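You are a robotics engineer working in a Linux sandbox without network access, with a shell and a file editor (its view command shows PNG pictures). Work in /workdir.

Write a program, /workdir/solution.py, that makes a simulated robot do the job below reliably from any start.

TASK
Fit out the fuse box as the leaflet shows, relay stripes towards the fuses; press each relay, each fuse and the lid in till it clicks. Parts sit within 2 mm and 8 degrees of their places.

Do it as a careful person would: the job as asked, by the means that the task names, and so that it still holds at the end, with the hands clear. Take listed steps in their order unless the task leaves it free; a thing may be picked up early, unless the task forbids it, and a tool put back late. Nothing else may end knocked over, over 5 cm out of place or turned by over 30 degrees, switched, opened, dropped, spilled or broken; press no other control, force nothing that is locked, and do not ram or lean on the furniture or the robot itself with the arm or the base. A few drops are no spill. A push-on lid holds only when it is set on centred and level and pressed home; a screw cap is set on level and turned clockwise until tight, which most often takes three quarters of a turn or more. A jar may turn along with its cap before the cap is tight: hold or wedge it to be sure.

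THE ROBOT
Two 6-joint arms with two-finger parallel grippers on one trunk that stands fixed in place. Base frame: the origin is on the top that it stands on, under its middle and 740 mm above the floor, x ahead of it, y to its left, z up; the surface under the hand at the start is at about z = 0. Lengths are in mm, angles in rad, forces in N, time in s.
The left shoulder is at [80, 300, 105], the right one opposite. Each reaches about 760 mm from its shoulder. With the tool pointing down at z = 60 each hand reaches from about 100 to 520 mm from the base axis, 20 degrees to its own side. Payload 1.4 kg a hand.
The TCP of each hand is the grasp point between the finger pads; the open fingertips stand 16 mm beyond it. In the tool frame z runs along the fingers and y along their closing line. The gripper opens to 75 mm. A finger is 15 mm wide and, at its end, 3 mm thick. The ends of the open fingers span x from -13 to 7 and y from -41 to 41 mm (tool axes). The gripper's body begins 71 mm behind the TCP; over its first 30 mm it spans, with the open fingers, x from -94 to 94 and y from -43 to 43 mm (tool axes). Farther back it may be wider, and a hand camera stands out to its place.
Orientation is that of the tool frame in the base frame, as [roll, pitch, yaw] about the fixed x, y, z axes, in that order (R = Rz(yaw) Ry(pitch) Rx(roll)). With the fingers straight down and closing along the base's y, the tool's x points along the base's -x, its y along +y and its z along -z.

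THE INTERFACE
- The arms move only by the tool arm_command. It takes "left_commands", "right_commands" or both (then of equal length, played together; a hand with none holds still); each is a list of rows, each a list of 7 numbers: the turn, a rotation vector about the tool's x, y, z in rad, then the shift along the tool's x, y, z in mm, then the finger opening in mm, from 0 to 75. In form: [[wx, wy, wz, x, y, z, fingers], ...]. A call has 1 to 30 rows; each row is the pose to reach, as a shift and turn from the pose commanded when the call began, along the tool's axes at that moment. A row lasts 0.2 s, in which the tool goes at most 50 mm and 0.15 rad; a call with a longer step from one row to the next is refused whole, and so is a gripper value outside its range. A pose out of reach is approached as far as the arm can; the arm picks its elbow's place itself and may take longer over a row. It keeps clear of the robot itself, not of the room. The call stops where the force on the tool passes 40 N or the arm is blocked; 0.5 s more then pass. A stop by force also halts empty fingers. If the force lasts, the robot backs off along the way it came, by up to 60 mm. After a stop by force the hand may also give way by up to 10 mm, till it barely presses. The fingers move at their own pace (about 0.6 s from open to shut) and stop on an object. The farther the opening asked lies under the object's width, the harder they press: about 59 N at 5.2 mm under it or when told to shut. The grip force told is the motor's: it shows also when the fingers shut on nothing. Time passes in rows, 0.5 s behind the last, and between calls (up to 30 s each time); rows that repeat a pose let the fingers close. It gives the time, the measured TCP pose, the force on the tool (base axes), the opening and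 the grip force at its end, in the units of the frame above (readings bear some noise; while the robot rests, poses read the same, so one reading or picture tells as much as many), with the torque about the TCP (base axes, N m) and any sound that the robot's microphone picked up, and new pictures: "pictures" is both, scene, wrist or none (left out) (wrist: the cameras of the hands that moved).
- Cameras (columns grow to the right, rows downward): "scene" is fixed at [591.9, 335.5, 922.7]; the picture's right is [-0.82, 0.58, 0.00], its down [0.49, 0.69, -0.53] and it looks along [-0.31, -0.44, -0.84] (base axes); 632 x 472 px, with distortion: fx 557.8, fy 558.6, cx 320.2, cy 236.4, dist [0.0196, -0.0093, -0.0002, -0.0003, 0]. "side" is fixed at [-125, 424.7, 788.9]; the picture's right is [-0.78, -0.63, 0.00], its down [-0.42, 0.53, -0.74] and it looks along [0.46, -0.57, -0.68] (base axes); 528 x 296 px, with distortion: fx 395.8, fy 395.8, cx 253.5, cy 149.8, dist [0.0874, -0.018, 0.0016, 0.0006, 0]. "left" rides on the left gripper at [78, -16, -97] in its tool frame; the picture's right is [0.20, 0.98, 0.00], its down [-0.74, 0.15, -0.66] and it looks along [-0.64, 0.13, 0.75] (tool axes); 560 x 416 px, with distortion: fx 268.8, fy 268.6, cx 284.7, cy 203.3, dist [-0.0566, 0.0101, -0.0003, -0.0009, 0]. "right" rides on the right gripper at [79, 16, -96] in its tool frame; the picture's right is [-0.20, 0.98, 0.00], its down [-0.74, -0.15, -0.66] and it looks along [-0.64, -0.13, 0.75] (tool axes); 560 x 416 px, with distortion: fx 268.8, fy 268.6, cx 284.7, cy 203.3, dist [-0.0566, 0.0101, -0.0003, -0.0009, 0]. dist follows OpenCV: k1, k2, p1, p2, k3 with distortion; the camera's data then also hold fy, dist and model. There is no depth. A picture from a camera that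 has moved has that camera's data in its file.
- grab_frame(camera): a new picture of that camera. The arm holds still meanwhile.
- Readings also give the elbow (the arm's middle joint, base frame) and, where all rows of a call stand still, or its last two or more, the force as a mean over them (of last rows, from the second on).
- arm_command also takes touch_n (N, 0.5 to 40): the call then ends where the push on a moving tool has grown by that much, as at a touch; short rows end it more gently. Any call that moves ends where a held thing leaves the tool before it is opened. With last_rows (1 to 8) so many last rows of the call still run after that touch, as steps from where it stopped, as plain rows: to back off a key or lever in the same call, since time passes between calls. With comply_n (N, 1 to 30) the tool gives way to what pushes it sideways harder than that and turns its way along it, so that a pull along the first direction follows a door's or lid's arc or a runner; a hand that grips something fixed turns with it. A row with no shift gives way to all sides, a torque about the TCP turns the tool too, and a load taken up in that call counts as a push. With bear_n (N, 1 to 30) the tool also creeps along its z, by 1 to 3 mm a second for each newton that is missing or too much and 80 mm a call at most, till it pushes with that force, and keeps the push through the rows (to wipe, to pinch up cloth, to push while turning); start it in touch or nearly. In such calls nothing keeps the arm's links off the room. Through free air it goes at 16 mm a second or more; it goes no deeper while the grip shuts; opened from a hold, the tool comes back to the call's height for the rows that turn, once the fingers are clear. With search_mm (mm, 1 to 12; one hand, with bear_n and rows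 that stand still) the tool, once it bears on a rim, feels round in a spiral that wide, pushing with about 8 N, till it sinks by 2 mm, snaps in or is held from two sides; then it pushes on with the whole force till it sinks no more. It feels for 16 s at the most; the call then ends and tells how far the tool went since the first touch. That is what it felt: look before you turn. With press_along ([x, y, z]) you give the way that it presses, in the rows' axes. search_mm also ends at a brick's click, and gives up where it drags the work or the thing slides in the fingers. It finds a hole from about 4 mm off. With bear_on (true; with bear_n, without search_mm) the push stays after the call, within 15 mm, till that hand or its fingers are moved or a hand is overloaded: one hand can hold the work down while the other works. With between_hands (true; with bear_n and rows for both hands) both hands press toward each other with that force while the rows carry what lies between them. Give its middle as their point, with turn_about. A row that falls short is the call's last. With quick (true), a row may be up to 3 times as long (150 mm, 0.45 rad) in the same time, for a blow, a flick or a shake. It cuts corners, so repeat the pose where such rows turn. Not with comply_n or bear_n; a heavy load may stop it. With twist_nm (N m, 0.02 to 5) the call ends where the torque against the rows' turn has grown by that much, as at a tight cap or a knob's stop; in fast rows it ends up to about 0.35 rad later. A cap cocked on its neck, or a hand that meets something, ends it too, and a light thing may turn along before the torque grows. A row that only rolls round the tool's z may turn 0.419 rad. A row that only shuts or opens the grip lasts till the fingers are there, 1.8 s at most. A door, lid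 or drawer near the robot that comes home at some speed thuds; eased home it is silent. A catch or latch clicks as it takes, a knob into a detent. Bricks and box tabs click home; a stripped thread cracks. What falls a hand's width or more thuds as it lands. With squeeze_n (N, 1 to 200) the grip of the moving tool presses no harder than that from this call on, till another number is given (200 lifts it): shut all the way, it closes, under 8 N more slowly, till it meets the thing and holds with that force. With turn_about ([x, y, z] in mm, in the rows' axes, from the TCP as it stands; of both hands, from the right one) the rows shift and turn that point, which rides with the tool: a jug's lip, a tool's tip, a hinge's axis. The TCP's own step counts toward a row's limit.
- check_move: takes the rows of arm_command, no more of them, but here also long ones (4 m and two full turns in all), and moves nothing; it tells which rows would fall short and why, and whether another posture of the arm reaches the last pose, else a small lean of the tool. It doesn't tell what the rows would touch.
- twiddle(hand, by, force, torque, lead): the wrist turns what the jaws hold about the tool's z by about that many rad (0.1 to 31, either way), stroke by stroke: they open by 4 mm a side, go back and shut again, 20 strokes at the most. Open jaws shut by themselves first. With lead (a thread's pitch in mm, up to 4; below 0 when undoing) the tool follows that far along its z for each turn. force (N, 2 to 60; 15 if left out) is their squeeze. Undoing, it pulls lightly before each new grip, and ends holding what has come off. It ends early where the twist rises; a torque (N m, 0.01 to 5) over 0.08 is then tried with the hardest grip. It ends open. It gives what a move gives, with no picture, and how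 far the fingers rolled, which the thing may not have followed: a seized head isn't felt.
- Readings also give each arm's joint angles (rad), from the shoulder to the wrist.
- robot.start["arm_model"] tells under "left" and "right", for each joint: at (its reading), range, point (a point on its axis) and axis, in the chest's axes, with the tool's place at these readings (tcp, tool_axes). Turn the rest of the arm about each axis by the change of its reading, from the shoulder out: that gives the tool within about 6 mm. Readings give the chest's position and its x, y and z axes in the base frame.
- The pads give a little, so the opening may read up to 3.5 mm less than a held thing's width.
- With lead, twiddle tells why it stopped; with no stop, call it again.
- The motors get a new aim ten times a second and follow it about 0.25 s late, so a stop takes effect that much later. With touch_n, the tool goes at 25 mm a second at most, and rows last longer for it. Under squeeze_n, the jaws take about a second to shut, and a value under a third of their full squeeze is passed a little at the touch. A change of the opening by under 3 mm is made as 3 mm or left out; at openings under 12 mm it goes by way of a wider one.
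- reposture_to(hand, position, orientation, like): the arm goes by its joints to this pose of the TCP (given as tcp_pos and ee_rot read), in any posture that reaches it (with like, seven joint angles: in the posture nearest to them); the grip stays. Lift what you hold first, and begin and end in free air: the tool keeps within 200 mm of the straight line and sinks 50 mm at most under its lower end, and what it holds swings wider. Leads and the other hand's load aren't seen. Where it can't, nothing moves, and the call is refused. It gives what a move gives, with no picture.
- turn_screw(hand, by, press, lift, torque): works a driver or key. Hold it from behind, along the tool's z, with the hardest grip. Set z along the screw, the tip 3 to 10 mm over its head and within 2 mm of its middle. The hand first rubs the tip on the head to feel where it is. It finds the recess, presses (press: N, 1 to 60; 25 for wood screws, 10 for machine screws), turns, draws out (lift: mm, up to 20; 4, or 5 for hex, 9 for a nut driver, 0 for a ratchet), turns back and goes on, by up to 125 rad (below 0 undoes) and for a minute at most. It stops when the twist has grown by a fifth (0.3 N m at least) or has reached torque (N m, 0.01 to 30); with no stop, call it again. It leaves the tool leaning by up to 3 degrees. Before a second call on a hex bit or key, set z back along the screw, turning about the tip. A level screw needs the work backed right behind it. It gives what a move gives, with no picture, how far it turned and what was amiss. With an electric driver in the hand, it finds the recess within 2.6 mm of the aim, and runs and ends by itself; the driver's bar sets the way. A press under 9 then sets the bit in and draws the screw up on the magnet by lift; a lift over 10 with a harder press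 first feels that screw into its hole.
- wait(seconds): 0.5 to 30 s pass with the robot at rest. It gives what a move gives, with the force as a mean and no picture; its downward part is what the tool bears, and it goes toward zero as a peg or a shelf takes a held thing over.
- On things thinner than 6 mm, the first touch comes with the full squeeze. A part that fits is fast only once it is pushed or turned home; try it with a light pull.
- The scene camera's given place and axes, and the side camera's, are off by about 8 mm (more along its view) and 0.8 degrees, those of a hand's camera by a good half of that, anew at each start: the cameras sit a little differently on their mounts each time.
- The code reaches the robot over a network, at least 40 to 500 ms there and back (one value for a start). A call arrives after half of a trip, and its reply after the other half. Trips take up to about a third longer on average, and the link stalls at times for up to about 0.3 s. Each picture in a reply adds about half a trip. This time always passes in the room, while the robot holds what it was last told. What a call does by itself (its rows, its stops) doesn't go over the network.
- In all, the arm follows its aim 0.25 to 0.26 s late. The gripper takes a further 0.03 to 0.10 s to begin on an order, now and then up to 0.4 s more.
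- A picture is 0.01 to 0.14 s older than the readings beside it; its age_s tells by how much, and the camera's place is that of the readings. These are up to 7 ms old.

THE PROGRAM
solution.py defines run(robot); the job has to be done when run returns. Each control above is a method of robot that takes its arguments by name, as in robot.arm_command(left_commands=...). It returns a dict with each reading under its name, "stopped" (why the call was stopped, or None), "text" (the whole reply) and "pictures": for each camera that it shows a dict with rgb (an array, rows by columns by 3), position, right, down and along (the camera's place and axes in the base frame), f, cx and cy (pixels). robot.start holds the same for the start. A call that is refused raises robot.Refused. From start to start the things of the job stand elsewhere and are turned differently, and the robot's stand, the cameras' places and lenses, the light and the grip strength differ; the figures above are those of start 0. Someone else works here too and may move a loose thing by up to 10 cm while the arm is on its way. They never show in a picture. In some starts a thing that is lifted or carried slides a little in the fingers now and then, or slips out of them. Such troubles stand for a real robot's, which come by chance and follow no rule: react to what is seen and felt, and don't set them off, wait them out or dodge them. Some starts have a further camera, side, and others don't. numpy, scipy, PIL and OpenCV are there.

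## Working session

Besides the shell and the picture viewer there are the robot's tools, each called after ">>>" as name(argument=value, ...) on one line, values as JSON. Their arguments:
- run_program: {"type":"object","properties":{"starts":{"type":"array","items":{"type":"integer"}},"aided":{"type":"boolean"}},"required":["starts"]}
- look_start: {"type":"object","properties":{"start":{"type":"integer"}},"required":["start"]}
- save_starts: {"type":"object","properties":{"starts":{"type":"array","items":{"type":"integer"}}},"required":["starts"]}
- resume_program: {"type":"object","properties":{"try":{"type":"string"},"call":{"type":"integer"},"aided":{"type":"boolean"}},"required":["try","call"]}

Start 0 reads:
time: 0.0
left_tcp_pos: [393.6, 297.0, 111.7]
left_ee_rot: [-3.138, -0.038, 3.142]
left_wrist_force: [-0.9, 0.5, -0.5]
left_moment: [-0.02, 0.01, 0.03]
left_opening: 75.0
left_finger_force: 0.1
left_joint angles: [0.007, 0.45, 0.0, 1.333, 1.398, 1.567, 0.007]
left_elbow: [195.1, 298.8, 342.8]
right_tcp_pos: [397.6, -296.7, 118.0]
right_ee_rot: [3.138, -0.037, 3.138]
right_wrist_force: [-0.1, -0.6, -0.2]
right_moment: [0.02, -0.02, 0.03]
right_opening: 75.0
right_finger_force: 0.1
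right_joint angles: [0.007, 0.466, 0.0, 1.283, 1.429, 1.567, 0.01]
right_elbow: [199.1, -299.1, 341.0]
chest position: [0.1, -0.0, 104.9]
chest axes: [[1.0, 0.0, 0.0], [0.0, 1.0, 0.0], [0.0, 0.0, 1.0]]
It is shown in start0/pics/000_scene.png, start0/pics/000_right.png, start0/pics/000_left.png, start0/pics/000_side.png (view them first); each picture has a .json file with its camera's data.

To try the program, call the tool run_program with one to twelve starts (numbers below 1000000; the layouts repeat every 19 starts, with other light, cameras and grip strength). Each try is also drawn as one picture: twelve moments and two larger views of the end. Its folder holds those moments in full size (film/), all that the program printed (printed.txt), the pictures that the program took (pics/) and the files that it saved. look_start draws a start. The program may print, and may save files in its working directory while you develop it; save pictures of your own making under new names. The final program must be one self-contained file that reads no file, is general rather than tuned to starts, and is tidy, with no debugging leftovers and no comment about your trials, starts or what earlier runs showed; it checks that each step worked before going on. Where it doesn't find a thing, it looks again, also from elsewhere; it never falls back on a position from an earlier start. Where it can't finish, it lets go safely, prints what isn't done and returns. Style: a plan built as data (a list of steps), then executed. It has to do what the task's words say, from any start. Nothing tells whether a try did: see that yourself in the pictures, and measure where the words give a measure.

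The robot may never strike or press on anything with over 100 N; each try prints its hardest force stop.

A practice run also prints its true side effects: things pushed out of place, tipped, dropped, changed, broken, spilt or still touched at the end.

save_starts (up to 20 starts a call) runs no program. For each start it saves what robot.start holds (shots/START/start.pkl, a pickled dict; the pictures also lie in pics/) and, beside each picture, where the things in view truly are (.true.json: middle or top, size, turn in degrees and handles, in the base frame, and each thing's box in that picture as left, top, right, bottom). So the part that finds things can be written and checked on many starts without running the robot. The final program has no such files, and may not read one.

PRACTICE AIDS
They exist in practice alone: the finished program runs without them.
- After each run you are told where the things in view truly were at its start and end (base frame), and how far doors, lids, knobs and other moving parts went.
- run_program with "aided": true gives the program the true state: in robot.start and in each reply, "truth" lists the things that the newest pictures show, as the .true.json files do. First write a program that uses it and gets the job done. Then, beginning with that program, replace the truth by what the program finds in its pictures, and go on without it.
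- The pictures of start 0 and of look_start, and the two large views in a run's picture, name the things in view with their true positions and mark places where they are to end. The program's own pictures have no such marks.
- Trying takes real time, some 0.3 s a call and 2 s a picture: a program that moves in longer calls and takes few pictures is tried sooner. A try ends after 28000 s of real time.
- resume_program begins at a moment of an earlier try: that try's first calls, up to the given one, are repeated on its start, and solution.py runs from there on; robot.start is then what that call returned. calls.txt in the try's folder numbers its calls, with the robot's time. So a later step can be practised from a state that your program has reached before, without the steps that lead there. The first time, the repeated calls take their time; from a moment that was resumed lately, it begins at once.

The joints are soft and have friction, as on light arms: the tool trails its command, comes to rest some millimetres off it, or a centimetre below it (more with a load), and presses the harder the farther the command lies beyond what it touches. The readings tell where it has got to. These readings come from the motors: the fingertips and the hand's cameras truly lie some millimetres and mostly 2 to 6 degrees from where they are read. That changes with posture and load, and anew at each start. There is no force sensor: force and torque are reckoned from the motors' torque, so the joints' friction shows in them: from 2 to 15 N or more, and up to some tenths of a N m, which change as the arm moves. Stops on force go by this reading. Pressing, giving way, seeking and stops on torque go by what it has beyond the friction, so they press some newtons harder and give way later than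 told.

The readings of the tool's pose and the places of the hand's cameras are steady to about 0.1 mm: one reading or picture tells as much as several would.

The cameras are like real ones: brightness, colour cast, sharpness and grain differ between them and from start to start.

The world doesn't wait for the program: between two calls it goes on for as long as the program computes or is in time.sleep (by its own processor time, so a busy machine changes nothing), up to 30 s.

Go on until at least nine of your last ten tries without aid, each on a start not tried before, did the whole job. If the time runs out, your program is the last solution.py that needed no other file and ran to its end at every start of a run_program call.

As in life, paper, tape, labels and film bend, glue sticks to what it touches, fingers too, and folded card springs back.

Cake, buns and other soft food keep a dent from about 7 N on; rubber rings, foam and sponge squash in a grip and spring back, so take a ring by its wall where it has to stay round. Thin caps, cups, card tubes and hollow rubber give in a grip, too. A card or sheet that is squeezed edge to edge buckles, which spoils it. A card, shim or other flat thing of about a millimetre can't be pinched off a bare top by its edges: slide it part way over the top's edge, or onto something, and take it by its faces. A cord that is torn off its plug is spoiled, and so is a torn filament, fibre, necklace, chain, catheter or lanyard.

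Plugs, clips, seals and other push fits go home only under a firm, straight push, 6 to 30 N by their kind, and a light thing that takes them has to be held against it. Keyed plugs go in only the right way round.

```bash
cd /workdir; ls -laR . | head -50; cat start0/pics/*.json; nproc; free -g; python3 -c "import cv2, numpy, scipy; print(cv2.__version__, numpy.__version__, scipy.__version__)"; pip list 2>/dev/null
```

```text
.:
total 16
drwxr-xr-x  4 agent agent 4096 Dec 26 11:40 .
drwxr-xr-x 22 root  root  4096 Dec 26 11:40 ..
drwxr-xr-x  2 agent agent 4096 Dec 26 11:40 pics
drwxr-xr-x  3 agent agent 4096 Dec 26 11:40 start0

./pics:
total 8
drwxr-xr-x 2 agent agent 4096 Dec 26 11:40 .
drwxr-xr-x 4 agent agent 4096 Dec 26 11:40 ..

./start0:
total 12
drwxr-xr-x 3 agent agent 4096 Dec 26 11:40 .
drwxr-xr-x 4 agent agent 4096 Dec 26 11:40 ..
drwxr-xr-x 2 agent agent 4096 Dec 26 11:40 pics

./start0/pics:
total 1332
drwxr-xr-x 2 agent agent   4096 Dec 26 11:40 .
drwxr-xr-x 3 agent agent   4096 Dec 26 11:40 ..
-rw-r--r-- 1 agent agent    273 Jan  1  1970 000_left.json
-rw-r--r-- 1 agent agent 293743 Jan  1  1970 000_left.png
-rw-r--r-- 1 agent agent    278 Jan  1  1970 000_right.json
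-rw-r--r-- 1 agent agent 262086 Jan  1  1970 000_right.png
-rw-r--r-- 1 agent agent    273 Jan  1  1970 000_scene.json
-rw-r--r-- 1 agent agent 513094 Jan  1  1970 000_scene.png
-rw-r--r-- 1 agent agent    273 Jan  1  1970 000_side.json
-rw-r--r-- 1 agent agent 264480 Jan  1  1970 000_side.png
{"position": [318.9, 279.8, 211.0], "right": [-0.204, 0.979, 0.0062], "down": [0.7637, 0.1551, 0.6267], "along": [0.6126, 0.1326, -0.7793], "f": 268.8, "cx": 284.7, "cy": 203.3, "fy": 268.6, "dist": [-0.0566, 0.0101, -0.0003, -0.0009, 0], "model": "radial", "age_s": 0.034}{"position": [322.7, -281.0, 216.9], "right": [0.2051, 0.9787, -0.0031], "down": [0.7617, -0.1576, 0.6285], "along": [0.6147, -0.1313, -0.7779], "f": 268.8, "cx": 284.7, "cy": 203.3, "fy": 268.6, "dist": [-0.0566, 0.0101, -0.0003, -0.0009, 0], "model": "radial", "age_s": 0.027}{"position": [591.9, 335.5, 922.7], "right": [-0.8167, 0.5771, 0.0], "down": [0.4877, 0.6901, -0.5347], "along": [-0.3086, -0.4367, -0.845], "f": 557.8, "cx": 320.2, "cy": 236.4, "fy": 558.6, "dist": [0.0196, -0.0093, -0.0002, -0.0003, 0], "model": "radial", "age_s": 0.07}{"position": [-125.0, 424.7, 788.9], "right": [-0.7795, -0.6265, 0.0], "down": [-0.4235, 0.527, -0.7368], "along": [0.4616, -0.5743, -0.6761], "f": 395.8, "cx": 253.5, "cy": 149.8, "fy": 395.8, "dist": [0.0874, -0.018, 0.0016, 0.0006, 0], "model": "radial", "age_s": 0.081}2
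               total        used        free      shared  buff/cache   available
Mem:               3           0           3           0           0           3
Swap:              0           0           0
4.12.0 2.3.5 1.16.1
```

View /workdir/start0/pics/000_scene.png

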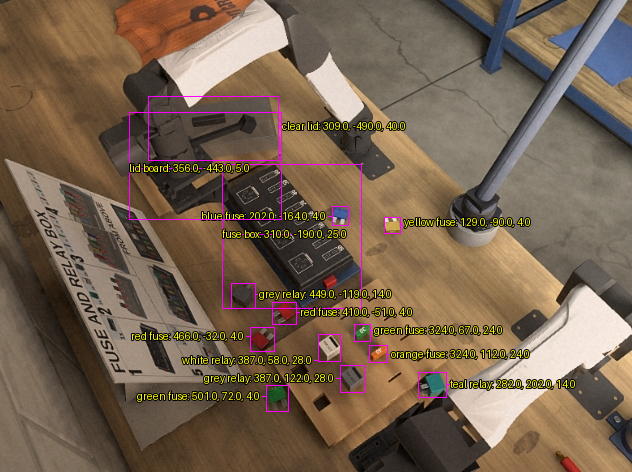

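View /workdir/start0/pics/000_right.png

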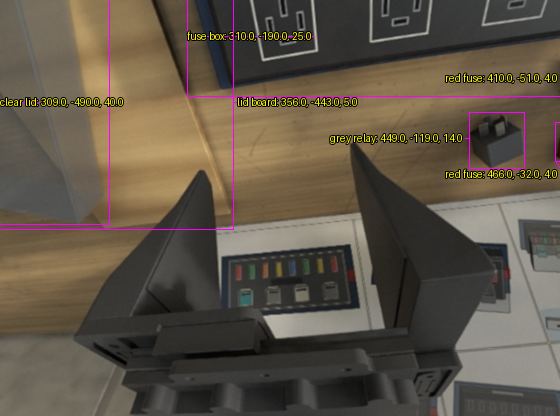

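View /workdir/start0/pics/000_left.png

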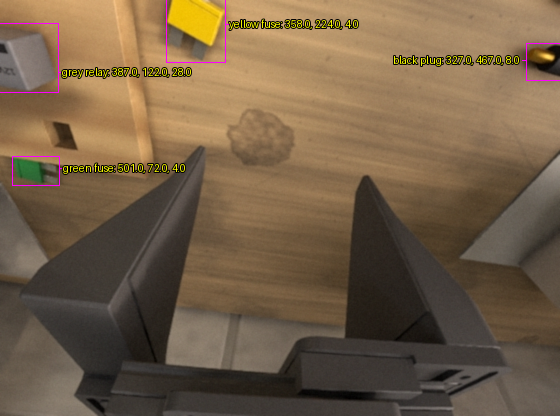

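View /workdir/start0/pics/000_side.png

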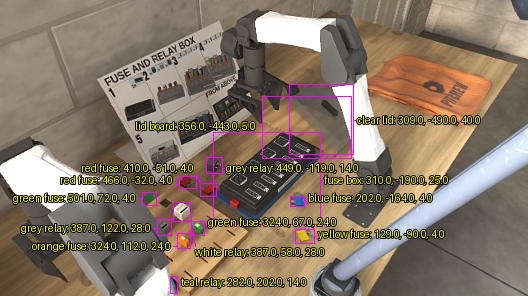

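>>> save_starts(starts=[0,1,2,3,4,5,6,7,8,9,10,11,12,13,14,15,16,17,18])

```text
shots/0: start.pkl, pics/000_scene.true.json, pics/000_right.true.json, pics/000_left.true.json, pics/000_side.true.json
shots/1: start.pkl, pics/000_scene.true.json, pics/000_right.true.json, pics/000_left.true.json, pics/000_side.true.json
shots/2: start.pkl, pics/000_scene.true.json, pics/000_right.true.json, pics/000_left.true.json, pics/000_side.true.json
shots/3: start.pkl, pics/000_scene.true.json, pics/000_right.true.json, pics/000_left.true.json, pics/000_side.true.json
shots/4: start.pkl, pics/000_scene.true.json, pics/000_right.true.json, pics/000_left.true.json, pics/000_side.true.json
shots/5: start.pkl, pics/000_scene.true.json, pics/000_right.true.json, pics/000_left.true.json, pics/000_side.true.json
shots/6: start.pkl, pics/000_scene.true.json, pics/000_right.true.json, pics/000_left.true.json, pics/000_side.true.json
shots/7: start.pkl, pics/000_scene.true.json, pics/000_right.true.json, pics/000_left.true.json, pics/000_side.true.json
shots/8: start.pkl, pics/000_scene.true.json, pics/000_right.true.json, pics/000_left.true.json, pics/000_side.true.json
shots/9: start.pkl, pics/000_scene.true.json, pics/000_right.true.json, pics/000_left.true.json, pics/000_side.true.json
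shots/10: start.pkl, pics/000_scene.true.json, pics/000_right.true.json, pics/000_left.true.json, pics/000_side.true.json
shots/11: start.pkl, pics/000_scene.true.json, pics/000_right.true.json, pics/000_left.true.json, pics/000_side.true.json
shots/12: start.pkl, pics/000_scene.true.json, pics/000_right.true.json, pics/000_left.true.json, pics/000_side.true.json
shots/13: start.pkl, pics/000_scene.true.json, pics/000_right.true.json, pics/000_left.true.json, pics/000_side.true.json
shots/14: start.pkl, pics/000_scene.true.json, pics/000_right.true.json, pics/000_left.true.json, pics/000_side.true.json
shots/15: start.pkl, pics/000_scene.true.json, pics/000_right.true.json, pics/000_left.true.json, pics/000_side.true.json
shots/16: start.pkl, pics/000_scene.true.json, pics/000_right.true.json, pics/000_left.true.json, pics/000_side.true.json
shots/17: start.pkl, pics/000_scene.true.json, pics/000_right.true.json, pics/000_left.true.json, pics/000_side.true.json
shots/18: start.pkl, pics/000_scene.true.json, pics/000_right.true.json, pics/000_left.true.json, pics/000_side.true.json
```

```bash
cd /workdir; ls -R shots/0; cat shots/0/pics/000_scene.true.json; echo; python3 -c "
import pickle
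d=pickle.load(open('shots/0/start.pkl','rb'))
for k,v in d.items():
    if k=='pictures':
        for c,p in v.items(): print(c,{a:(b if a!='rgb' else b.shape) for a,b in p.items()})
    else: print(k,v)
"
```

```text
shots/0:
pics
start.pkl

shots/0/pics:
000_left.json
000_left.png
000_left.true.json
000_right.json
000_right.png
000_right.true.json
000_scene.json
000_scene.png
000_scene.true.json
000_side.json
000_side.png
000_side.true.json
{"time_s": 0.0, "things": [{"name": "fuse box", "centre": [310.0, -190.0, 25.0], "size": [300.0, 136.0, 50.0], "yaw": -90.0, "tilt": 0, "foot_top_z": [0.0, 50.0], "box": [222, 164, 361, 308]}, {"name": "red fuse", "centre": [410.0, -51.0, 4.0], "size": [9.0, 29.0, 34.0], "yaw": 2.0, "tilt": 88, "foot_top_z": [-1.0, 9.0], "box": [272, 302, 296, 324]}, {"name": "yellow fuse", "centre": [129.0, -90.0, 4.0], "size": [9.0, 29.0, 34.0], "yaw": -120.0, "tilt": 88, "foot_top_z": [-1.0, 9.0], "box": [384, 217, 400, 233]}, {"name": "green fuse", "centre": [501.0, 72.0, 4.0], "size": [9.0, 29.0, 34.0], "yaw": 76.0, "tilt": 88, "foot_top_z": [-1.0, 9.0], "box": [266, 385, 288, 411]}, {"name": "blue fuse", "centre": [202.0, -164.0, 4.0], "size": [9.0, 29.0, 34.0], "yaw": 39.0, "tilt": 88, "foot_top_z": [-1.0, 9.0], "box": [332, 206, 348, 225]}, {"name": "yellow fuse", "centre": [358.0, 224.0, 4.0], "size": [9.0, 29.0, 34.0], "yaw": -18.0, "tilt": 88, "foot_top_z": [-1.0, 9.0]}, {"name": "orange fuse", "centre": [324.0, 112.0, 24.0], "size": [9.0, 29.0, 34.0], "yaw": 90.0, "tilt": 0, "foot_top_z": [7.0, 42.0], "box": [369, 345, 387, 362]}, {"name": "green fuse", "centre": [324.0, 67.0, 24.0], "size": [9.0, 29.0, 34.0], "yaw": 90.0, "tilt": 0, "foot_top_z": [7.0, 42.0], "box": [354, 324, 370, 341]}, {"name": "red fuse", "centre": [466.0, -32.0, 4.0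], "size": [9.0, 29.0, 34.0], "yaw": -165.0, "tilt": 88, "foot_top_z": [-1.0, 9.0], "box": [250, 327, 274, 351]}, {"name": "grey relay", "centre": [387.0, 122.0, 28.0], "size": [28.0, 28.0, 37.0], "yaw": 90.0, "tilt": 0, "foot_top_z": [9.0, 46.0], "box": [340, 365, 364, 392]}, {"name": "white relay", "centre": [387.0, 58.0, 28.0], "size": [28.0, 28.0, 37.0], "yaw": 90.0, "tilt": 0, "foot_top_z": [9.0, 46.0], "box": [318, 334, 340, 361]}, {"name": "grey relay", "centre": [449.0, -119.0, 14.0], "size": [28.0, 28.0, 37.0], "yaw": -157.0, "tilt": 90, "foot_top_z": [0.0, 28.0], "box": [231, 283, 255, 308]}, {"name": "teal relay", "centre": [282.0, 202.0, 14.0], "size": [28.0, 28.0, 37.0], "yaw": 19.0, "tilt": 90, "foot_top_z": [0.0, 28.0], "box": [418, 372, 446, 397]}, {"name": "clear lid", "centre": [309.0, -490.0, 40.0], "size": [270.0, 120.0, 62.0], "yaw": 156.0, "tilt": 0, "foot_top_z": [9.0, 71.0], "box": [148, 96, 278, 160]}, {"name": "lid board", "centre": [356.0, -443.0, 5.0], "size": [150.0, 290.0, 9.0], "yaw": -90.0, "tilt": 0, "foot_top_z": [0.0, 9.0], "box": [129, 112, 281, 219]}, {"name": "black plug", "centre": [327.0, 467.0, 8.0], "size": [16.0, 16.0, 50.0], "yaw": 0.0, "tilt": 90, "foot_top_z": [-2.0, 18.0]}]}
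stopped None
text time: 0.0
left_tcp_pos: [393.6, 297.0, 111.7]
left_ee_rot: [-3.138, -0.038, 3.142]
left_wrist_force: [-0.9, 0.5, -0.5]
left_moment: [-0.02, 0.01, 0.03]
left_opening: 75.0
left_finger_force: 0.1
left_joint angles: [0.007, 0.45, 0.0, 1.333, 1.398, 1.567, 0.007]
left_elbow: [195.1, 298.8, 342.8]
right_tcp_pos: [397.6, -296.7, 118.0]
right_ee_rot: [3.138, -0.037, 3.138]
right_wrist_force: [-0.1, -0.6, -0.2]
right_moment: [0.02, -0.02, 0.03]
right_opening: 75.0
right_finger_force: 0.1
right_joint angles: [0.007, 0.466, 0.0, 1.283, 1.429, 1.567, 0.01]
right_elbow: [199.1, -299.1, 341.0]
chest position: [0.1, -0.0, 104.9]
chest axes: [[1.0, 0.0, 0.0], [0.0, 1.0, 0.0], [0.0, 0.0, 1.0]]
time 0.0
left_tcp_pos [393.6, 297.0, 111.7]
left_ee_rot [-3.138, -0.038, 3.142]
left_wrist_force [-0.9, 0.5, -0.5]
left_moment [-0.02, 0.01, 0.03]
left_opening 75.0
left_finger_force 0.1
left_joint angles [0.007, 0.45, 0.0, 1.333, 1.398, 1.567, 0.007]
left_elbow [195.1, 298.8, 342.8]
right_tcp_pos [397.6, -296.7, 118.0]
right_ee_rot [3.138, -0.037, 3.138]
right_wrist_force [-0.1, -0.6, -0.2]
right_moment [0.02, -0.02, 0.03]
right_opening 75.0
right_finger_force 0.1
right_joint angles [0.007, 0.466, 0.0, 1.283, 1.429, 1.567, 0.01]
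right_elbow [199.1, -299.1, 341.0]
chest position [0.1, -0.0, 104.9]
chest axes [[1.0, 0.0, 0.0], [0.0, 1.0, 0.0], [0.0, 0.0, 1.0]]
scene {'position': array([591.9, 335.5, 922.7]), 'right': array([-0.8167,  0.5771,  0.    ]), 'down': array([ 0.4877,  0.6901, -0.5347]), 'along': array([-0.3086, -0.4367, -0.845 ]), 'f': 557.8, 'cx': 320.2, 'cy': 236.4, 'fy': 558.6, 'dist': array([ 0.0196, -0.0093, -0.0002, -0.0003,  0.    ]), 'model': 'radial', 'age_s': 0.07, 'rgb': (472, 632, 3)}
right {'position': array([ 322.7, -281. ,  216.9]), 'right': array([ 0.2051,  0.9787, -0.0031]), 'down': array([ 0.7617, -0.1576,  0.6285]), 'along': array([ 0.6147, -0.1313, -0.7779]), 'f': 268.8, 'cx': 284.7, 'cy': 203.3, 'fy': 268.6, 'dist': array([-0.0566,  0.0101, -0.0003, -0.0009,  0.    ]), 'model': 'radial', 'age_s': 0.027, 'rgb': (416, 560, 3)}
left {'position': array([318.9, 279.8, 211. ]), 'right': array([-0.204 ,  0.979 ,  0.0062]), 'down': array([0.7637, 0.1551, 0.6267]), 'along': array([ 0.6126,  0.1326, -0.7793]), 'f': 268.8, 'cx': 284.7, 'cy': 203.3, 'fy': 268.6, 'dist': array([-0.0566,  0.0101, -0.0003, -0.0009,  0.    ]), 'model': 'radial', 'age_s': 0.034, 'rgb': (416, 560, 3)}
side {'position': array([-125. ,  424.7,  788.9]), 'right': array([-0.7795, -0.6265,  0.    ]), 'down': array([-0.4235,  0.527 , -0.7368]), 'along': array([ 0.4616, -0.5743, -0.6761]), 'f': 395.8, 'cx': 253.5, 'cy': 149.8, 'fy': 395.8, 'dist': array([ 0.0874, -0.018 ,  0.0016,  0.0006,  0.    ]), 'model': 'radial', 'age_s': 0.081, 'rgb': (296, 528, 3)}
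arm_model {'left': {'at': [0.00681, 0.44995, 0.0, 1.33273, 1.39818, 1.56765, 0.00733], 'range': [[-2.58309, 3.01942], [-1.53589, 2.05949], [0.0, 0.0], [0.03491, 3.05433], [-1.53589, 1.53589], [0.03491, 3.10669], [-2.05949, 2.05949]], 'point': [[60.0, 300.0, -40.9], [80.0, 299.8, 0.0], [80.0, 299.8, 0.0], [194.8, 299.0, 237.8], [446.9, 297.3, 244.9], [483.5, 297.1, 169.4], [442.7, 297.3, 135.7]], 'axis': [[0.0, 0.0, -1.0], [0.0069, 1.0, 0.0], [0.0, 0.0, 0.0], [0.0069, 1.0, 0.0], [0.0069, 1.0, 0.0], [0.9992, -0.0069, -0.0391], [0.0392, 0.0028, 0.9992]], 'slides': [False, False, False, False, False, False, False], 'tcp': [393.6, 296.9, 6.5], 'tool_axes': [[-0.9992, -0.0004, 0.0392], [-0.0005, 1.0, -0.0028], [-0.0392, -0.0028, -0.9992]]}, 'right': {'at': [0.00663, 0.46583, 0.0, 1.28282, 1.42925, 1.56713, 0.0096], 'range': [[-2.58309, 3.01942], [-1.53589, 2.05949], [0.0, 0.0], [0.03491, 3.05433], [-1.53589, 1.53589], [0.03491, 3.10669], [-2.05949, 2.05949]], 'point': [[60.0, -300.0, -40.9], [80.0, -299.8, 0.0], [80.0, -299.8, 0.0], [198.6, -299.0, 235.9], [450.3, -297.4, 251.6], [487.1, -297.1, 176.2], [446.4, -297.3, 142.4]], 'axis': [[0.0, 0.0, 1.0], [-0.0067, 1.0, 0.0], [0.0, 0.0, 0.0], [-0.0067, 1.0, 0.0], [-0.0067, 1.0, 0.0], [-0.9993, -0.0067, 0.0364], [-0.0364, 0.0034, -0.9993]], 'slides': [False, False, False, False, False, False, False], 'tcp': [397.6, -296.7, 13.1], 'tool_axes': [[-0.9993, 0.0029, 0.0364], [0.0031, 1.0, 0.0033], [-0.0364, 0.0034, -0.9993]]}}
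```

```bash
cd /workdir; mkdir -p v; cat > dump.py <<'E'
import json,glob,pickle,cv2,numpy as np
for s in range(19):
    d=pickle.load(open(f'shots/{s}/start.pkl','rb'))
    T={}
    for f in glob.glob(f'shots/{s}/pics/*.true.json'):
        for t in json.load(open(f))['things']:
            T[(t['name'],tuple(t.get('centre',[])))]=t
    print('==',s,list(d['pictures']),d['left_tcp_pos'],d['right_tcp_pos'],d['pictures']['scene']['position'],d['pictures']['scene']['rgb'].shape,d['pictures']['left']['rgb'].shape,d['pictures']['left']['f'],d['chest position'])
    for k,t in T.items(): print('   ',t['name'],t.get('centre'),t.get('size'),t.get('yaw'),t.get('tilt'))
E
python3 dump.py | head -230
```

```text
== 0 ['scene', 'right', 'left', 'side'] [393.6, 297.0, 111.7] [397.6, -296.7, 118.0] [591.9 335.5 922.7] (472, 632, 3) (416, 560, 3) 268.8 [0.1, -0.0, 104.9]
    fuse box [310.0, -190.0, 25.0] [300.0, 136.0, 50.0] -90.0 0
    red fuse [410.0, -51.0, 4.0] [9.0, 29.0, 34.0] 2.0 88
    yellow fuse [129.0, -90.0, 4.0] [9.0, 29.0, 34.0] -120.0 88
    green fuse [501.0, 72.0, 4.0] [9.0, 29.0, 34.0] 76.0 88
    blue fuse [202.0, -164.0, 4.0] [9.0, 29.0, 34.0] 39.0 88
    yellow fuse [358.0, 224.0, 4.0] [9.0, 29.0, 34.0] -18.0 88
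    orange fuse [324.0, 112.0, 24.0] [9.0, 29.0, 34.0] 90.0 0
    green fuse [324.0, 67.0, 24.0] [9.0, 29.0, 34.0] 90.0 0
    red fuse [466.0, -32.0, 4.0] [9.0, 29.0, 34.0] -165.0 88
    grey relay [387.0, 122.0, 28.0] [28.0, 28.0, 37.0] 90.0 0
    white relay [387.0, 58.0, 28.0] [28.0, 28.0, 37.0] 90.0 0
    grey relay [449.0, -119.0, 14.0] [28.0, 28.0, 37.0] -157.0 90
    teal relay [282.0, 202.0, 14.0] [28.0, 28.0, 37.0] 19.0 90
    clear lid [309.0, -490.0, 40.0] [270.0, 120.0, 62.0] 156.0 0
    lid board [356.0, -443.0, 5.0] [150.0, 290.0, 9.0] -90.0 0
    black plug [327.0, 467.0, 8.0] [16.0, 16.0, 50.0] 0.0 90
== 1 ['scene', 'right', 'left', 'side'] [396.6, 296.5, 110.7] [397.7, -296.8, 118.8] [510.  434.7 895.8] (472, 632, 3) (416, 560, 3) 268.8 [-0.1, 0.0, 104.9]
    fuse box [356.0, -124.0, 25.0] [300.0, 136.0, 50.0] -174.0 0
    red fuse [120.0, 232.0, 4.0] [9.0, 29.0, 34.0] 155.0 88
    yellow fuse [407.0, 27.0, 4.0] [9.0, 29.0, 34.0] -86.0 88
    green fuse [531.0, 89.0, 4.0] [9.0, 29.0, 34.0] 135.0 88
    yellow fuse [187.0, 36.0, 4.0] [9.0, 29.0, 34.0] 97.0 88
    orange fuse [324.0, 163.0, 24.0] [9.0, 29.0, 34.0] 90.0 0
    green fuse [324.0, 118.0, 24.0] [9.0, 29.0, 34.0] 90.0 0
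    red fuse [445.0, 295.0, 4.0] [9.0, 29.0, 34.0] -106.0 88
    grey relay [387.0, 172.0, 28.0] [28.0, 28.0, 37.0] 90.0 0
    white relay [387.0, 108.0, 28.0] [28.0, 28.0, 37.0] 90.0 0
    grey relay [517.0, 205.0, 14.0] [28.0, 28.0, 37.0] -123.0 90
    teal relay [338.0, 296.0, 14.0] [28.0, 28.0, 37.0] -61.0 90
    clear lid [309.0, -408.0, 40.0] [270.0, 120.0, 62.0] 153.0 0
    lid board [306.0, -383.0, 5.0] [150.0, 290.0, 9.0] -102.0 0
    fuse and relay board [355.0, 140.0, 10.0] [190.0, 245.0, 20.0] -90.0 0
    red plug [257.0, 472.0, 8.0] [16.0, 16.0, 50.0] 0.0 90
== 2 ['scene', 'right', 'left', 'side'] [397.5, 296.9, 107.9] [398.3, -296.7, 116.3] [-536.6  853.6  867.1] (472, 632, 3) (416, 560, 3) 268.8 [0.1, 0.3, 104.8]
    fuse box [329.0, -57.0, 25.0] [300.0, 136.0, 50.0] -19.0 0
    red fuse [411.0, 382.0, 4.0] [9.0, 29.0, 34.0] -26.0 88
    yellow fuse [198.0, 275.0, 4.0] [9.0, 29.0, 34.0] 117.0 88
    green fuse [55.0, 98.0, 4.0] [9.0, 29.0, 34.0] 116.0 88
    blue fuse [335.0, 106.0, 4.0] [9.0, 29.0, 34.0] 7.0 88
    yellow fuse [440.0, 98.0, 4.0] [9.0, 29.0, 34.0] -166.0 88
    orange fuse [324.0, 262.0, 24.0] [9.0, 29.0, 34.0] 90.0 0
    green fuse [324.0, 217.0, 24.0] [9.0, 29.0, 34.0] 90.0 0
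    red fuse [283.0, 379.0, 4.0] [9.0, 29.0, 34.0] 166.0 88
    grey relay [387.0, 272.0, 28.0] [28.0, 28.0, 37.0] 90.0 0
    white relay [387.0, 208.0, 28.0] [28.0, 28.0, 37.0] 90.0 0
    grey relay [503.0, 155.0, 14.0] [28.0, 28.0, 37.0] -98.0 90
    teal relay [456.0, 359.0, 14.0] [28.0, 28.0, 37.0] 35.0 90
    clear lid [309.0, -302.0, 40.0] [270.0, 120.0, 62.0] 162.0 0
    fuse and relay board [354.0, 240.0, 10.0] [190.0, 245.0, 20.0] -90.0 0
    lid board [344.0, -327.0, 5.0] [150.0, 290.0, 9.0] -100.0 0
== 3 ['scene', 'right', 'left', 'side'] [396.3, 296.4, 109.5] [397.6, -296.4, 117.9] [-188.1  762.8 1065. ] (472, 632, 3) (416, 560, 3) 268.8 [0.0, -0.3, 104.9]
    fuse box [310.0, -40.0, 25.0] [300.0, 136.0, 50.0] -90.0 0
    red fuse [165.0, 37.0, 4.0] [9.0, 29.0, 34.0] 107.0 88
    yellow fuse [272.0, 366.0, 4.0] [9.0, 29.0, 34.0] 89.0 88
    green fuse [462.0, 20.0, 4.0] [9.0, 29.0, 34.0] 24.0 88
    blue fuse [170.0, 380.0, 4.0] [9.0, 29.0, 34.0] 174.0 88
    yellow fuse [342.0, 396.0, 4.0] [9.0, 29.0, 34.0] 48.0 88
    orange fuse [324.0, 262.0, 24.0] [9.0, 29.0, 34.0] 90.0 0
    green fuse [324.0, 217.0, 24.0] [9.0, 29.0, 34.0] 90.0 0
    red fuse [534.0, 325.0, 4.0] [9.0, 29.0, 34.0] -63.0 88
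    grey relay [387.0, 272.0, 28.0] [28.0, 28.0, 37.0] 90.0 0
    white relay [387.0, 208.0, 28.0] [28.0, 28.0, 37.0] 90.0 0
    grey relay [497.0, 203.0, 14.0] [28.0, 28.0, 37.0] 96.0 90
    teal relay [498.0, 104.0, 14.0] [28.0, 28.0, 37.0] 22.0 90
    clear lid [312.0, -367.0, 40.0] [270.0, 120.0, 62.0] 142.0 0
    fuse and relay board [354.0, 240.0, 10.0] [190.0, 245.0, 20.0] -90.0 0
    lid board [348.0, -324.0, 5.0] [150.0, 290.0, 9.0] -90.0 0
== 4 ['scene', 'right', 'left', 'side'] [399.2, 296.4, 116.3] [397.9, -296.4, 117.8] [-446.   669.4 1035.2] (472, 632, 3) (416, 560, 3) 268.8 [-0.1, 0.2, 105.1]
    fuse box [310.0, -90.0, 25.0] [300.0, 136.0, 50.0] -90.0 0
    red fuse [585.0, 264.0, 4.0] [9.0, 29.0, 34.0] -74.0 88
    yellow fuse [184.0, 18.0, 4.0] [9.0, 29.0, 34.0] -116.0 88
    green fuse [101.0, 29.0, 4.0] [9.0, 29.0, 34.0] 96.0 88
    blue fuse [371.0, 348.0, 4.0] [9.0, 29.0, 34.0] -91.0 88
    yellow fuse [436.0, 6.0, 4.0] [9.0, 29.0, 34.0] 47.0 88
    orange fuse [324.0, 213.0, 24.0] [9.0, 29.0, 34.0] 90.0 0
    green fuse [324.0, 168.0, 24.0] [9.0, 29.0, 34.0] 90.0 0
    red fuse [496.0, 64.0, 4.0] [9.0, 29.0, 34.0] -107.0 88
    grey relay [387.0, 222.0, 28.0] [28.0, 28.0, 37.0] 90.0 0
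    white relay [387.0, 158.0, 28.0] [28.0, 28.0, 37.0] 90.0 0
    grey relay [168.0, 291.0, 14.0] [28.0, 28.0, 37.0] 156.0 90
    teal relay [272.0, 306.0, 14.0] [28.0, 28.0, 37.0] 166.0 90
    clear lid [350.0, -360.0, 40.0] [270.0, 120.0, 62.0] 173.0 0
    lid board [362.0, -392.0, 5.0] [150.0, 290.0, 9.0] -90.0 0
    fuse and relay board [355.0, 190.0, 10.0] [190.0, 245.0, 20.0] -90.0 0
== 5 ['scene', 'right', 'left', 'side'] [398.3, 296.8, 118.2] [394.8, -296.6, 120.6] [-362.8  452.9  674.7] (472, 632, 3) (416, 560, 3) 268.8 [0.1, 0.1, 105.1]
    fuse box [214.0, -206.0, 25.0] [300.0, 136.0, 50.0] 81.0 0
    red fuse [103.0, 162.0, 4.0] [9.0, 29.0, 34.0] -18.0 88
    yellow fuse [287.0, 294.0, 4.0] [9.0, 29.0, 34.0] 7.0 88
    green fuse [338.0, 257.0, 4.0] [9.0, 29.0, 34.0] -168.0 88
    blue fuse [403.0, -50.0, 4.0] [9.0, 29.0, 34.0] 70.0 88
    yellow fuse [219.0, 204.0, 4.0] [9.0, 29.0, 34.0] 97.0 88
    orange fuse [274.0, 112.0, 24.0] [9.0, 29.0, 34.0] 90.0 0
    green fuse [274.0, 67.0, 24.0] [9.0, 29.0, 34.0] 90.0 0
    red fuse [343.0, -142.0, 4.0] [9.0, 29.0, 34.0] -150.0 88
    grey relay [337.0, 122.0, 28.0] [28.0, 28.0, 37.0] 90.0 0
    white relay [337.0, 58.0, 28.0] [28.0, 28.0, 37.0] 90.0 0
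    grey relay [251.0, 224.0, 14.0] [28.0, 28.0, 37.0] 97.0 90
    teal relay [473.0, 104.0, 14.0] [28.0, 28.0, 37.0] 87.0 90
    clear lid [311.0, -519.0, 40.0] [270.0, 120.0, 62.0] 33.0 0
    fuse box leaflet [563.0, -148.0, 133.0] [420.0, 193.0, 265.0] -85.0 0
    lid board [309.0, -470.0, 5.0] [150.0, 290.0, 9.0] -86.0 0
== 6 ['scene', 'right', 'left', 'side'] [397.1, 296.4, 109.8] [397.6, -296.9, 118.0] [-381.  1018.1 1342.5] (472, 632, 3) (416, 560, 3) 268.8 [0.0, 0.1, 105.0]
    fuse box [225.0, -87.0, 25.0] [300.0, 136.0, 50.0] 10.0 0
    red fuse [458.0, 347.0, 4.0] [9.0, 29.0, 34.0] -33.0 88
    yellow fuse [275.0, 325.0, 4.0] [9.0, 29.0, 34.0] -158.0 88
    green fuse [422.0, -38.0, 4.0] [9.0, 29.0, 34.0] -141.0 88
    blue fuse [200.0, 31.0, 4.0] [9.0, 29.0, 34.0] -83.0 88
    yellow fuse [490.0, 231.0, 4.0] [9.0, 29.0, 34.0] 124.0 88
    orange fuse [274.0, 212.0, 24.0] [9.0, 29.0, 34.0] 90.0 0
    green fuse [274.0, 167.0, 24.0] [9.0, 29.0, 34.0] 90.0 0
    red fuse [34.0, 132.0, 4.0] [9.0, 29.0, 34.0] -135.0 88
    grey relay [337.0, 222.0, 28.0] [28.0, 28.0, 37.0] 90.0 0
    white relay [337.0, 158.0, 28.0] [28.0, 28.0, 37.0] 90.0 0
    grey relay [190.0, 302.0, 14.0] [28.0, 28.0, 37.0] 173.0 90
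    teal relay [312.0, 52.0, 14.0] [28.0, 28.0, 37.0] 30.0 90
    clear lid [291.0, -381.0, 40.0] [270.0, 120.0, 62.0] -55.0 0
    lid board [303.0, -327.0, 5.0] [150.0, 290.0, 9.0] -68.0 0
    fuse and relay board [304.0, 190.0, 10.0] [190.0, 245.0, 20.0] -90.0 0
== 7 ['scene', 'right', 'left', 'side'] [397.3, 296.8, 108.0] [398.6, -296.7, 116.8] [-96.3 -16.2 614. ] (472, 632, 3) (416, 560, 3) 268.8 [0.1, 0.1, 105.2]
    fuse box [280.0, -140.0, 25.0] [300.0, 136.0, 50.0] 18.0 0
    red fuse [587.0, 130.0, 4.0] [9.0, 29.0, 34.0] 70.0 88
    yellow fuse [142.0, 216.0, 4.0] [9.0, 29.0, 34.0] 1.0 88
    green fuse [575.0, 213.0, 4.0] [9.0, 29.0, 34.0] 82.0 88
    blue fuse [471.0, -52.0, 4.0] [9.0, 29.0, 34.0] -165.0 88
    yellow fuse [423.0, 9.0, 4.0] [9.0, 29.0, 34.0] 3.0 88
    orange fuse [324.0, 162.0, 24.0] [9.0, 29.0, 34.0] 90.0 0
    green fuse [324.0, 117.0, 24.0] [9.0, 29.0, 34.0] 90.0 0
    red fuse [126.0, 47.0, 4.0] [9.0, 29.0, 34.0] -104.0 88
    grey relay [387.0, 172.0, 28.0] [28.0, 28.0, 37.0] 90.0 0
    white relay [387.0, 108.0, 28.0] [28.0, 28.0, 37.0] 90.0 0
    grey relay [515.0, 119.0, 14.0] [28.0, 28.0, 37.0] -73.0 90
    teal relay [447.0, 260.0, 14.0] [28.0, 28.0, 37.0] 110.0 90
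    clear lid [328.0, -420.0, 40.0] [270.0, 120.0, 62.0] -140.0 0
    lid board [362.0, -375.0, 5.0] [150.0, 290.0, 9.0] -91.0 0
    fuse and relay board [354.0, 140.0, 10.0] [190.0, 245.0, 20.0] -90.0 0
== 8 ['scene', 'right', 'left', 'side'] [393.3, 296.5, 111.5] [396.5, -296.6, 119.4] [-181.1  415.5  800.3] (472, 632, 3) (416, 560, 3) 268.8 [0.1, -0.1, 104.9]
    fuse box [271.0, -108.0, 25.0] [300.0, 136.0, 50.0] 173.0 0
    red fuse [155.0, 54.0, 4.0] [9.0, 29.0, 34.0] 174.0 88
    yellow fuse [282.0, 8.0, 4.0] [9.0, 29.0, 34.0] 23.0 88
    green fuse [334.0, 286.0, 4.0] [9.0, 29.0, 34.0] -53.0 88
    blue fuse [474.0, -61.0, 4.0] [9.0, 29.0, 34.0] 28.0 88
    yellow fuse [173.0, 249.0, 4.0] [9.0, 29.0, 34.0] 171.0 88
    orange fuse [324.0, 162.0, 24.0] [9.0, 29.0, 34.0] 90.0 0
    green fuse [324.0, 117.0, 24.0] [9.0, 29.0, 34.0] 90.0 0
    red fuse [451.0, 303.0, 4.0] [9.0, 29.0, 34.0] -55.0 88
    grey relay [387.0, 172.0, 28.0] [28.0, 28.0, 37.0] 90.0 0
    white relay [387.0, 108.0, 28.0] [28.0, 28.0, 37.0] 90.0 0
    grey relay [480.0, 4.0, 14.0] [28.0, 28.0, 37.0] 88.0 90
    teal relay [508.0, 177.0, 14.0] [28.0, 28.0, 37.0] 107.0 90
    clear lid [324.0, -393.0, 40.0] [270.0, 120.0, 62.0] 170.0 0
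    lid board [317.0, -387.0, 5.0] [150.0, 290.0, 9.0] -87.0 0
    fuse and relay board [354.0, 140.0, 10.0] [190.0, 245.0, 20.0] -90.0 0
== 9 ['scene', 'right', 'left', 'side'] [396.7, 297.0, 109.3] [397.9, -297.0, 117.7] [-176.2  362.5  823.3] (472, 632, 3) (416, 560, 3) 268.8 [-0.1, 0.1, 104.9]
    fuse box [316.0, -101.0, 25.0] [300.0, 136.0, 50.0] -178.0 0
    red fuse [142.0, 222.0, 4.0] [9.0, 29.0, 34.0] 68.0 88
    yellow fuse [331.0, 27.0, 4.0] [9.0, 29.0, 34.0] -6.0 88
    green fuse [571.0, 125.0, 4.0] [9.0, 29.0, 34.0] -61.0 88
    blue fuse [408.0, 18.0, 4.0] [9.0, 29.0, 34.0] 6.0 88
    yellow fuse [112.0, -34.0, 4.0] [9.0, 29.0, 34.0] -128.0 88
    orange fuse [324.0, 162.0, 24.0] [9.0, 29.0, 34.0] 90.0 0
    green fuse [324.0, 117.0, 24.0] [9.0, 29.0, 34.0] 90.0 0
    red fuse [524.0, 285.0, 4.0] [9.0, 29.0, 34.0] -119.0 88
    grey relay [387.0, 172.0, 28.0] [28.0, 28.0, 37.0] 90.0 0
    white relay [387.0, 108.0, 28.0] [28.0, 28.0, 37.0] 90.0 0
    grey relay [171.0, 68.0, 14.0] [28.0, 28.0, 37.0] 44.0 90
    teal relay [292.0, 23.0, 14.0] [28.0, 28.0, 37.0] -87.0 90
    clear lid [320.0, -457.0, 40.0] [270.0, 120.0, 62.0] -51.0 0
    fuse and relay board [354.0, 140.0, 10.0] [190.0, 245.0, 20.0] -90.0 0
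    lid board [320.0, -453.0, 5.0] [150.0, 290.0, 9.0] -92.0 0
== 10 ['scene', 'right', 'left', 'side'] [395.9, 296.3, 110.1] [396.8, -296.8, 118.2] [-35.7 340.8 914.8] (472, 632, 3) (416, 560, 3) 268.8 [0.1, 0.0, 104.9]
    fuse box [310.0, -140.0, 25.0] [300.0, 136.0, 50.0] -90.0 0
    red fuse [510.0, 111.0, 4.0] [9.0, 29.0, 34.0] -101.0 88
    yellow fuse [65.0, 141.0, 4.0] [9.0, 29.0, 34.0] -64.0 88
    green fuse [457.0, -70.0, 4.0] [9.0, 29.0, 34.0] 12.0 88
    blue fuse [352.0, 274.0, 4.0] [9.0, 29.0, 34.0] 158.0 88
    yellow fuse [83.0, -5.0, 4.0] [9.0, 29.0, 34.0] 64.0 88
    orange fuse [324.0, 162.0, 24.0] [9.0, 29.0, 34.0] 90.0 0
    green fuse [324.0, 117.0, 24.0] [9.0, 29.0, 34.0] 90.0 0
    red fuse [200.0, 11.0, 4.0] [9.0, 29.0, 34.0] -3.0 88
    grey relay [387.0, 172.0, 28.0] [28.0, 28.0, 37.0] 90.0 0
    white relay [387.0, 108.0, 28.0] [28.0, 28.0, 37.0] 90.0 0
    grey relay [504.0, 237.0, 14.0] [28.0, 28.0, 37.0] 65.0 90
    teal relay [452.0, 254.0, 14.0] [28.0, 28.0, 37.0] -44.0 90
    clear lid [319.0, -465.0, 40.0] [270.0, 120.0, 62.0] -52.0 0
    lid board [330.0, -427.0, 5.0] [150.0, 290.0, 9.0] -80.0 0
    fuse and relay board [354.0, 140.0, 10.0] [190.0, 245.0, 20.0] -90.0 0
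== 11 ['scene', 'right', 'left', 'side'] [395.5, 297.0, 113.2] [398.1, -296.6, 117.7] [-391.1 1040.8 1173.6] (472, 632, 3) (416, 560, 3) 268.8 [-0.0, 0.0, 104.9]
    fuse box [308.0, -114.0, 25.0] [300.0, 136.0, 50.0] -27.0 0
    red fuse [611.0, 184.0, 4.0] [9.0, 29.0, 34.0] 97.0 88
    yellow fuse [202.0, 65.0, 4.0] [9.0, 29.0, 34.0] 82.0 88
    green fuse [466.0, 317.0, 4.0] [9.0, 29.0, 34.0] 92.0 88
    blue fuse [92.0, 142.0, 4.0] [9.0, 29.0, 34.0] -8.0 88
    yellow fuse [566.0, 238.0, 4.0] [9.0, 29.0, 34.0] -168.0 88
    orange fuse [324.0, 162.0, 24.0] [9.0, 29.0, 34.0] 90.0 0
    green fuse [324.0, 117.0, 24.0] [9.0, 29.0, 34.0] 90.0 0
    red fuse [415.0, 293.0, 4.0] [9.0, 29.0, 34.0] -111.0 88
    grey relay [387.0, 172.0, 28.0] [28.0, 28.0, 37.0] 90.0 0
    white relay [387.0, 108.0, 28.0] [28.0, 28.0, 37.0] 90.0 0
    grey relay [496.0, 159.0, 14.0] [28.0, 28.0, 37.0] -80.0 90
    teal relay [530.0, 104.0, 14.0] [28.0, 28.0, 37.0] -51.0 90
    clear lid [321.0, -425.0, 40.0] [270.0, 120.0, 62.0] 135.0 0
    lid board [354.0, -424.0, 5.0] [150.0, 290.0, 9.0] -80.0 0
    fuse and relay board [354.0, 140.0, 10.0] [190.0, 245.0, 20.0] -90.0 0
== 12 ['scene', 'right', 'left', 'side'] [392.8, 296.8, 110.4] [397.4, -297.3, 117.7] [-328.7 1072.1 1192.8] (472, 632, 3) (416, 560, 3) 268.8 [0.0, -0.1, 105.2]
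    fuse box [288.0, -168.0, 25.0] [300.0, 136.0, 50.0] -163.0 0
    red fuse [457.0, 280.0, 4.0] [9.0, 29.0, 34.0] -51.0 88
    yellow fuse [255.0, -15.0, 4.0] [9.0, 29.0, 34.0] -142.0 88
    green fuse [387.0, 284.0, 4.0] [9.0, 29.0, 34.0] -154.0 88
    blue fuse [390.0, 10.0, 4.0] [9.0, 29.0, 34.0] -112.0 88
    yellow fuse [323.0, 1.0, 4.0] [9.0, 29.0, 34.0] 24.0 88
    orange fuse [324.0, 162.0, 24.0] [9.0, 29.0, 34.0] 90.0 0
    green fuse [324.0, 117.0, 24.0] [9.0, 29.0, 34.0] 90.0 0
    red fuse [146.0, -9.0, 4.0] [9.0, 29.0, 34.0] 135.0 88
    grey relay [387.0, 172.0, 28.0] [28.0, 28.0, 37.0] 90.0 0
    white relay [387.0, 108.0, 28.0] [28.0, 28.0, 37.0] 90.0 0
    grey relay [514.0, 107.0, 14.0] [28.0, 28.0, 37.0] 55.0 90
    teal relay [259.0, 301.0, 14.0] [28.0, 28.0, 37.0] -170.0 90
    clear lid [319.0, -451.0, 40.0] [270.0, 120.0, 62.0] 50.0 0
    lid board [360.0, -424.0, 5.0] [150.0, 290.0, 9.0] -94.0 0
    fuse and relay board [354.0, 140.0, 10.0] [190.0, 245.0, 20.0] -90.0 0
== 13 ['scene', 'right', 'left', 'side'] [398.4, 296.6, 109.7] [397.9, -296.5, 118.3] [-385.4  798.5  984.5] (472, 632, 3) (416, 560, 3) 268.8 [-0.0, -0.1, 105.0]
    fuse box [341.0, -75.0, 25.0] [300.0, 136.0, 50.0] -90.0 0
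    red fuse [128.0, 5.0, 4.0] [9.0, 29.0, 34.0] -54.0 88
    yellow fuse [233.0, -159.0, 4.0] [9.0, 29.0, 34.0] 40.0 88
    green fuse [222.0, -85.0, 4.0] [9.0, 29.0, 34.0] -40.0 88
    blue fuse [190.0, 105.0, 4.0] [9.0, 29.0, 34.0] 126.0 88
    yellow fuse [146.0, 286.0, 4.0] [9.0, 29.0, 34.0] -162.0 88
    orange fuse [324.0, 212.0, 24.0] [9.0, 29.0, 34.0] 90.0 0
    green fuse [324.0, 167.0, 24.0] [9.0, 29.0, 34.0] 90.0 0
```

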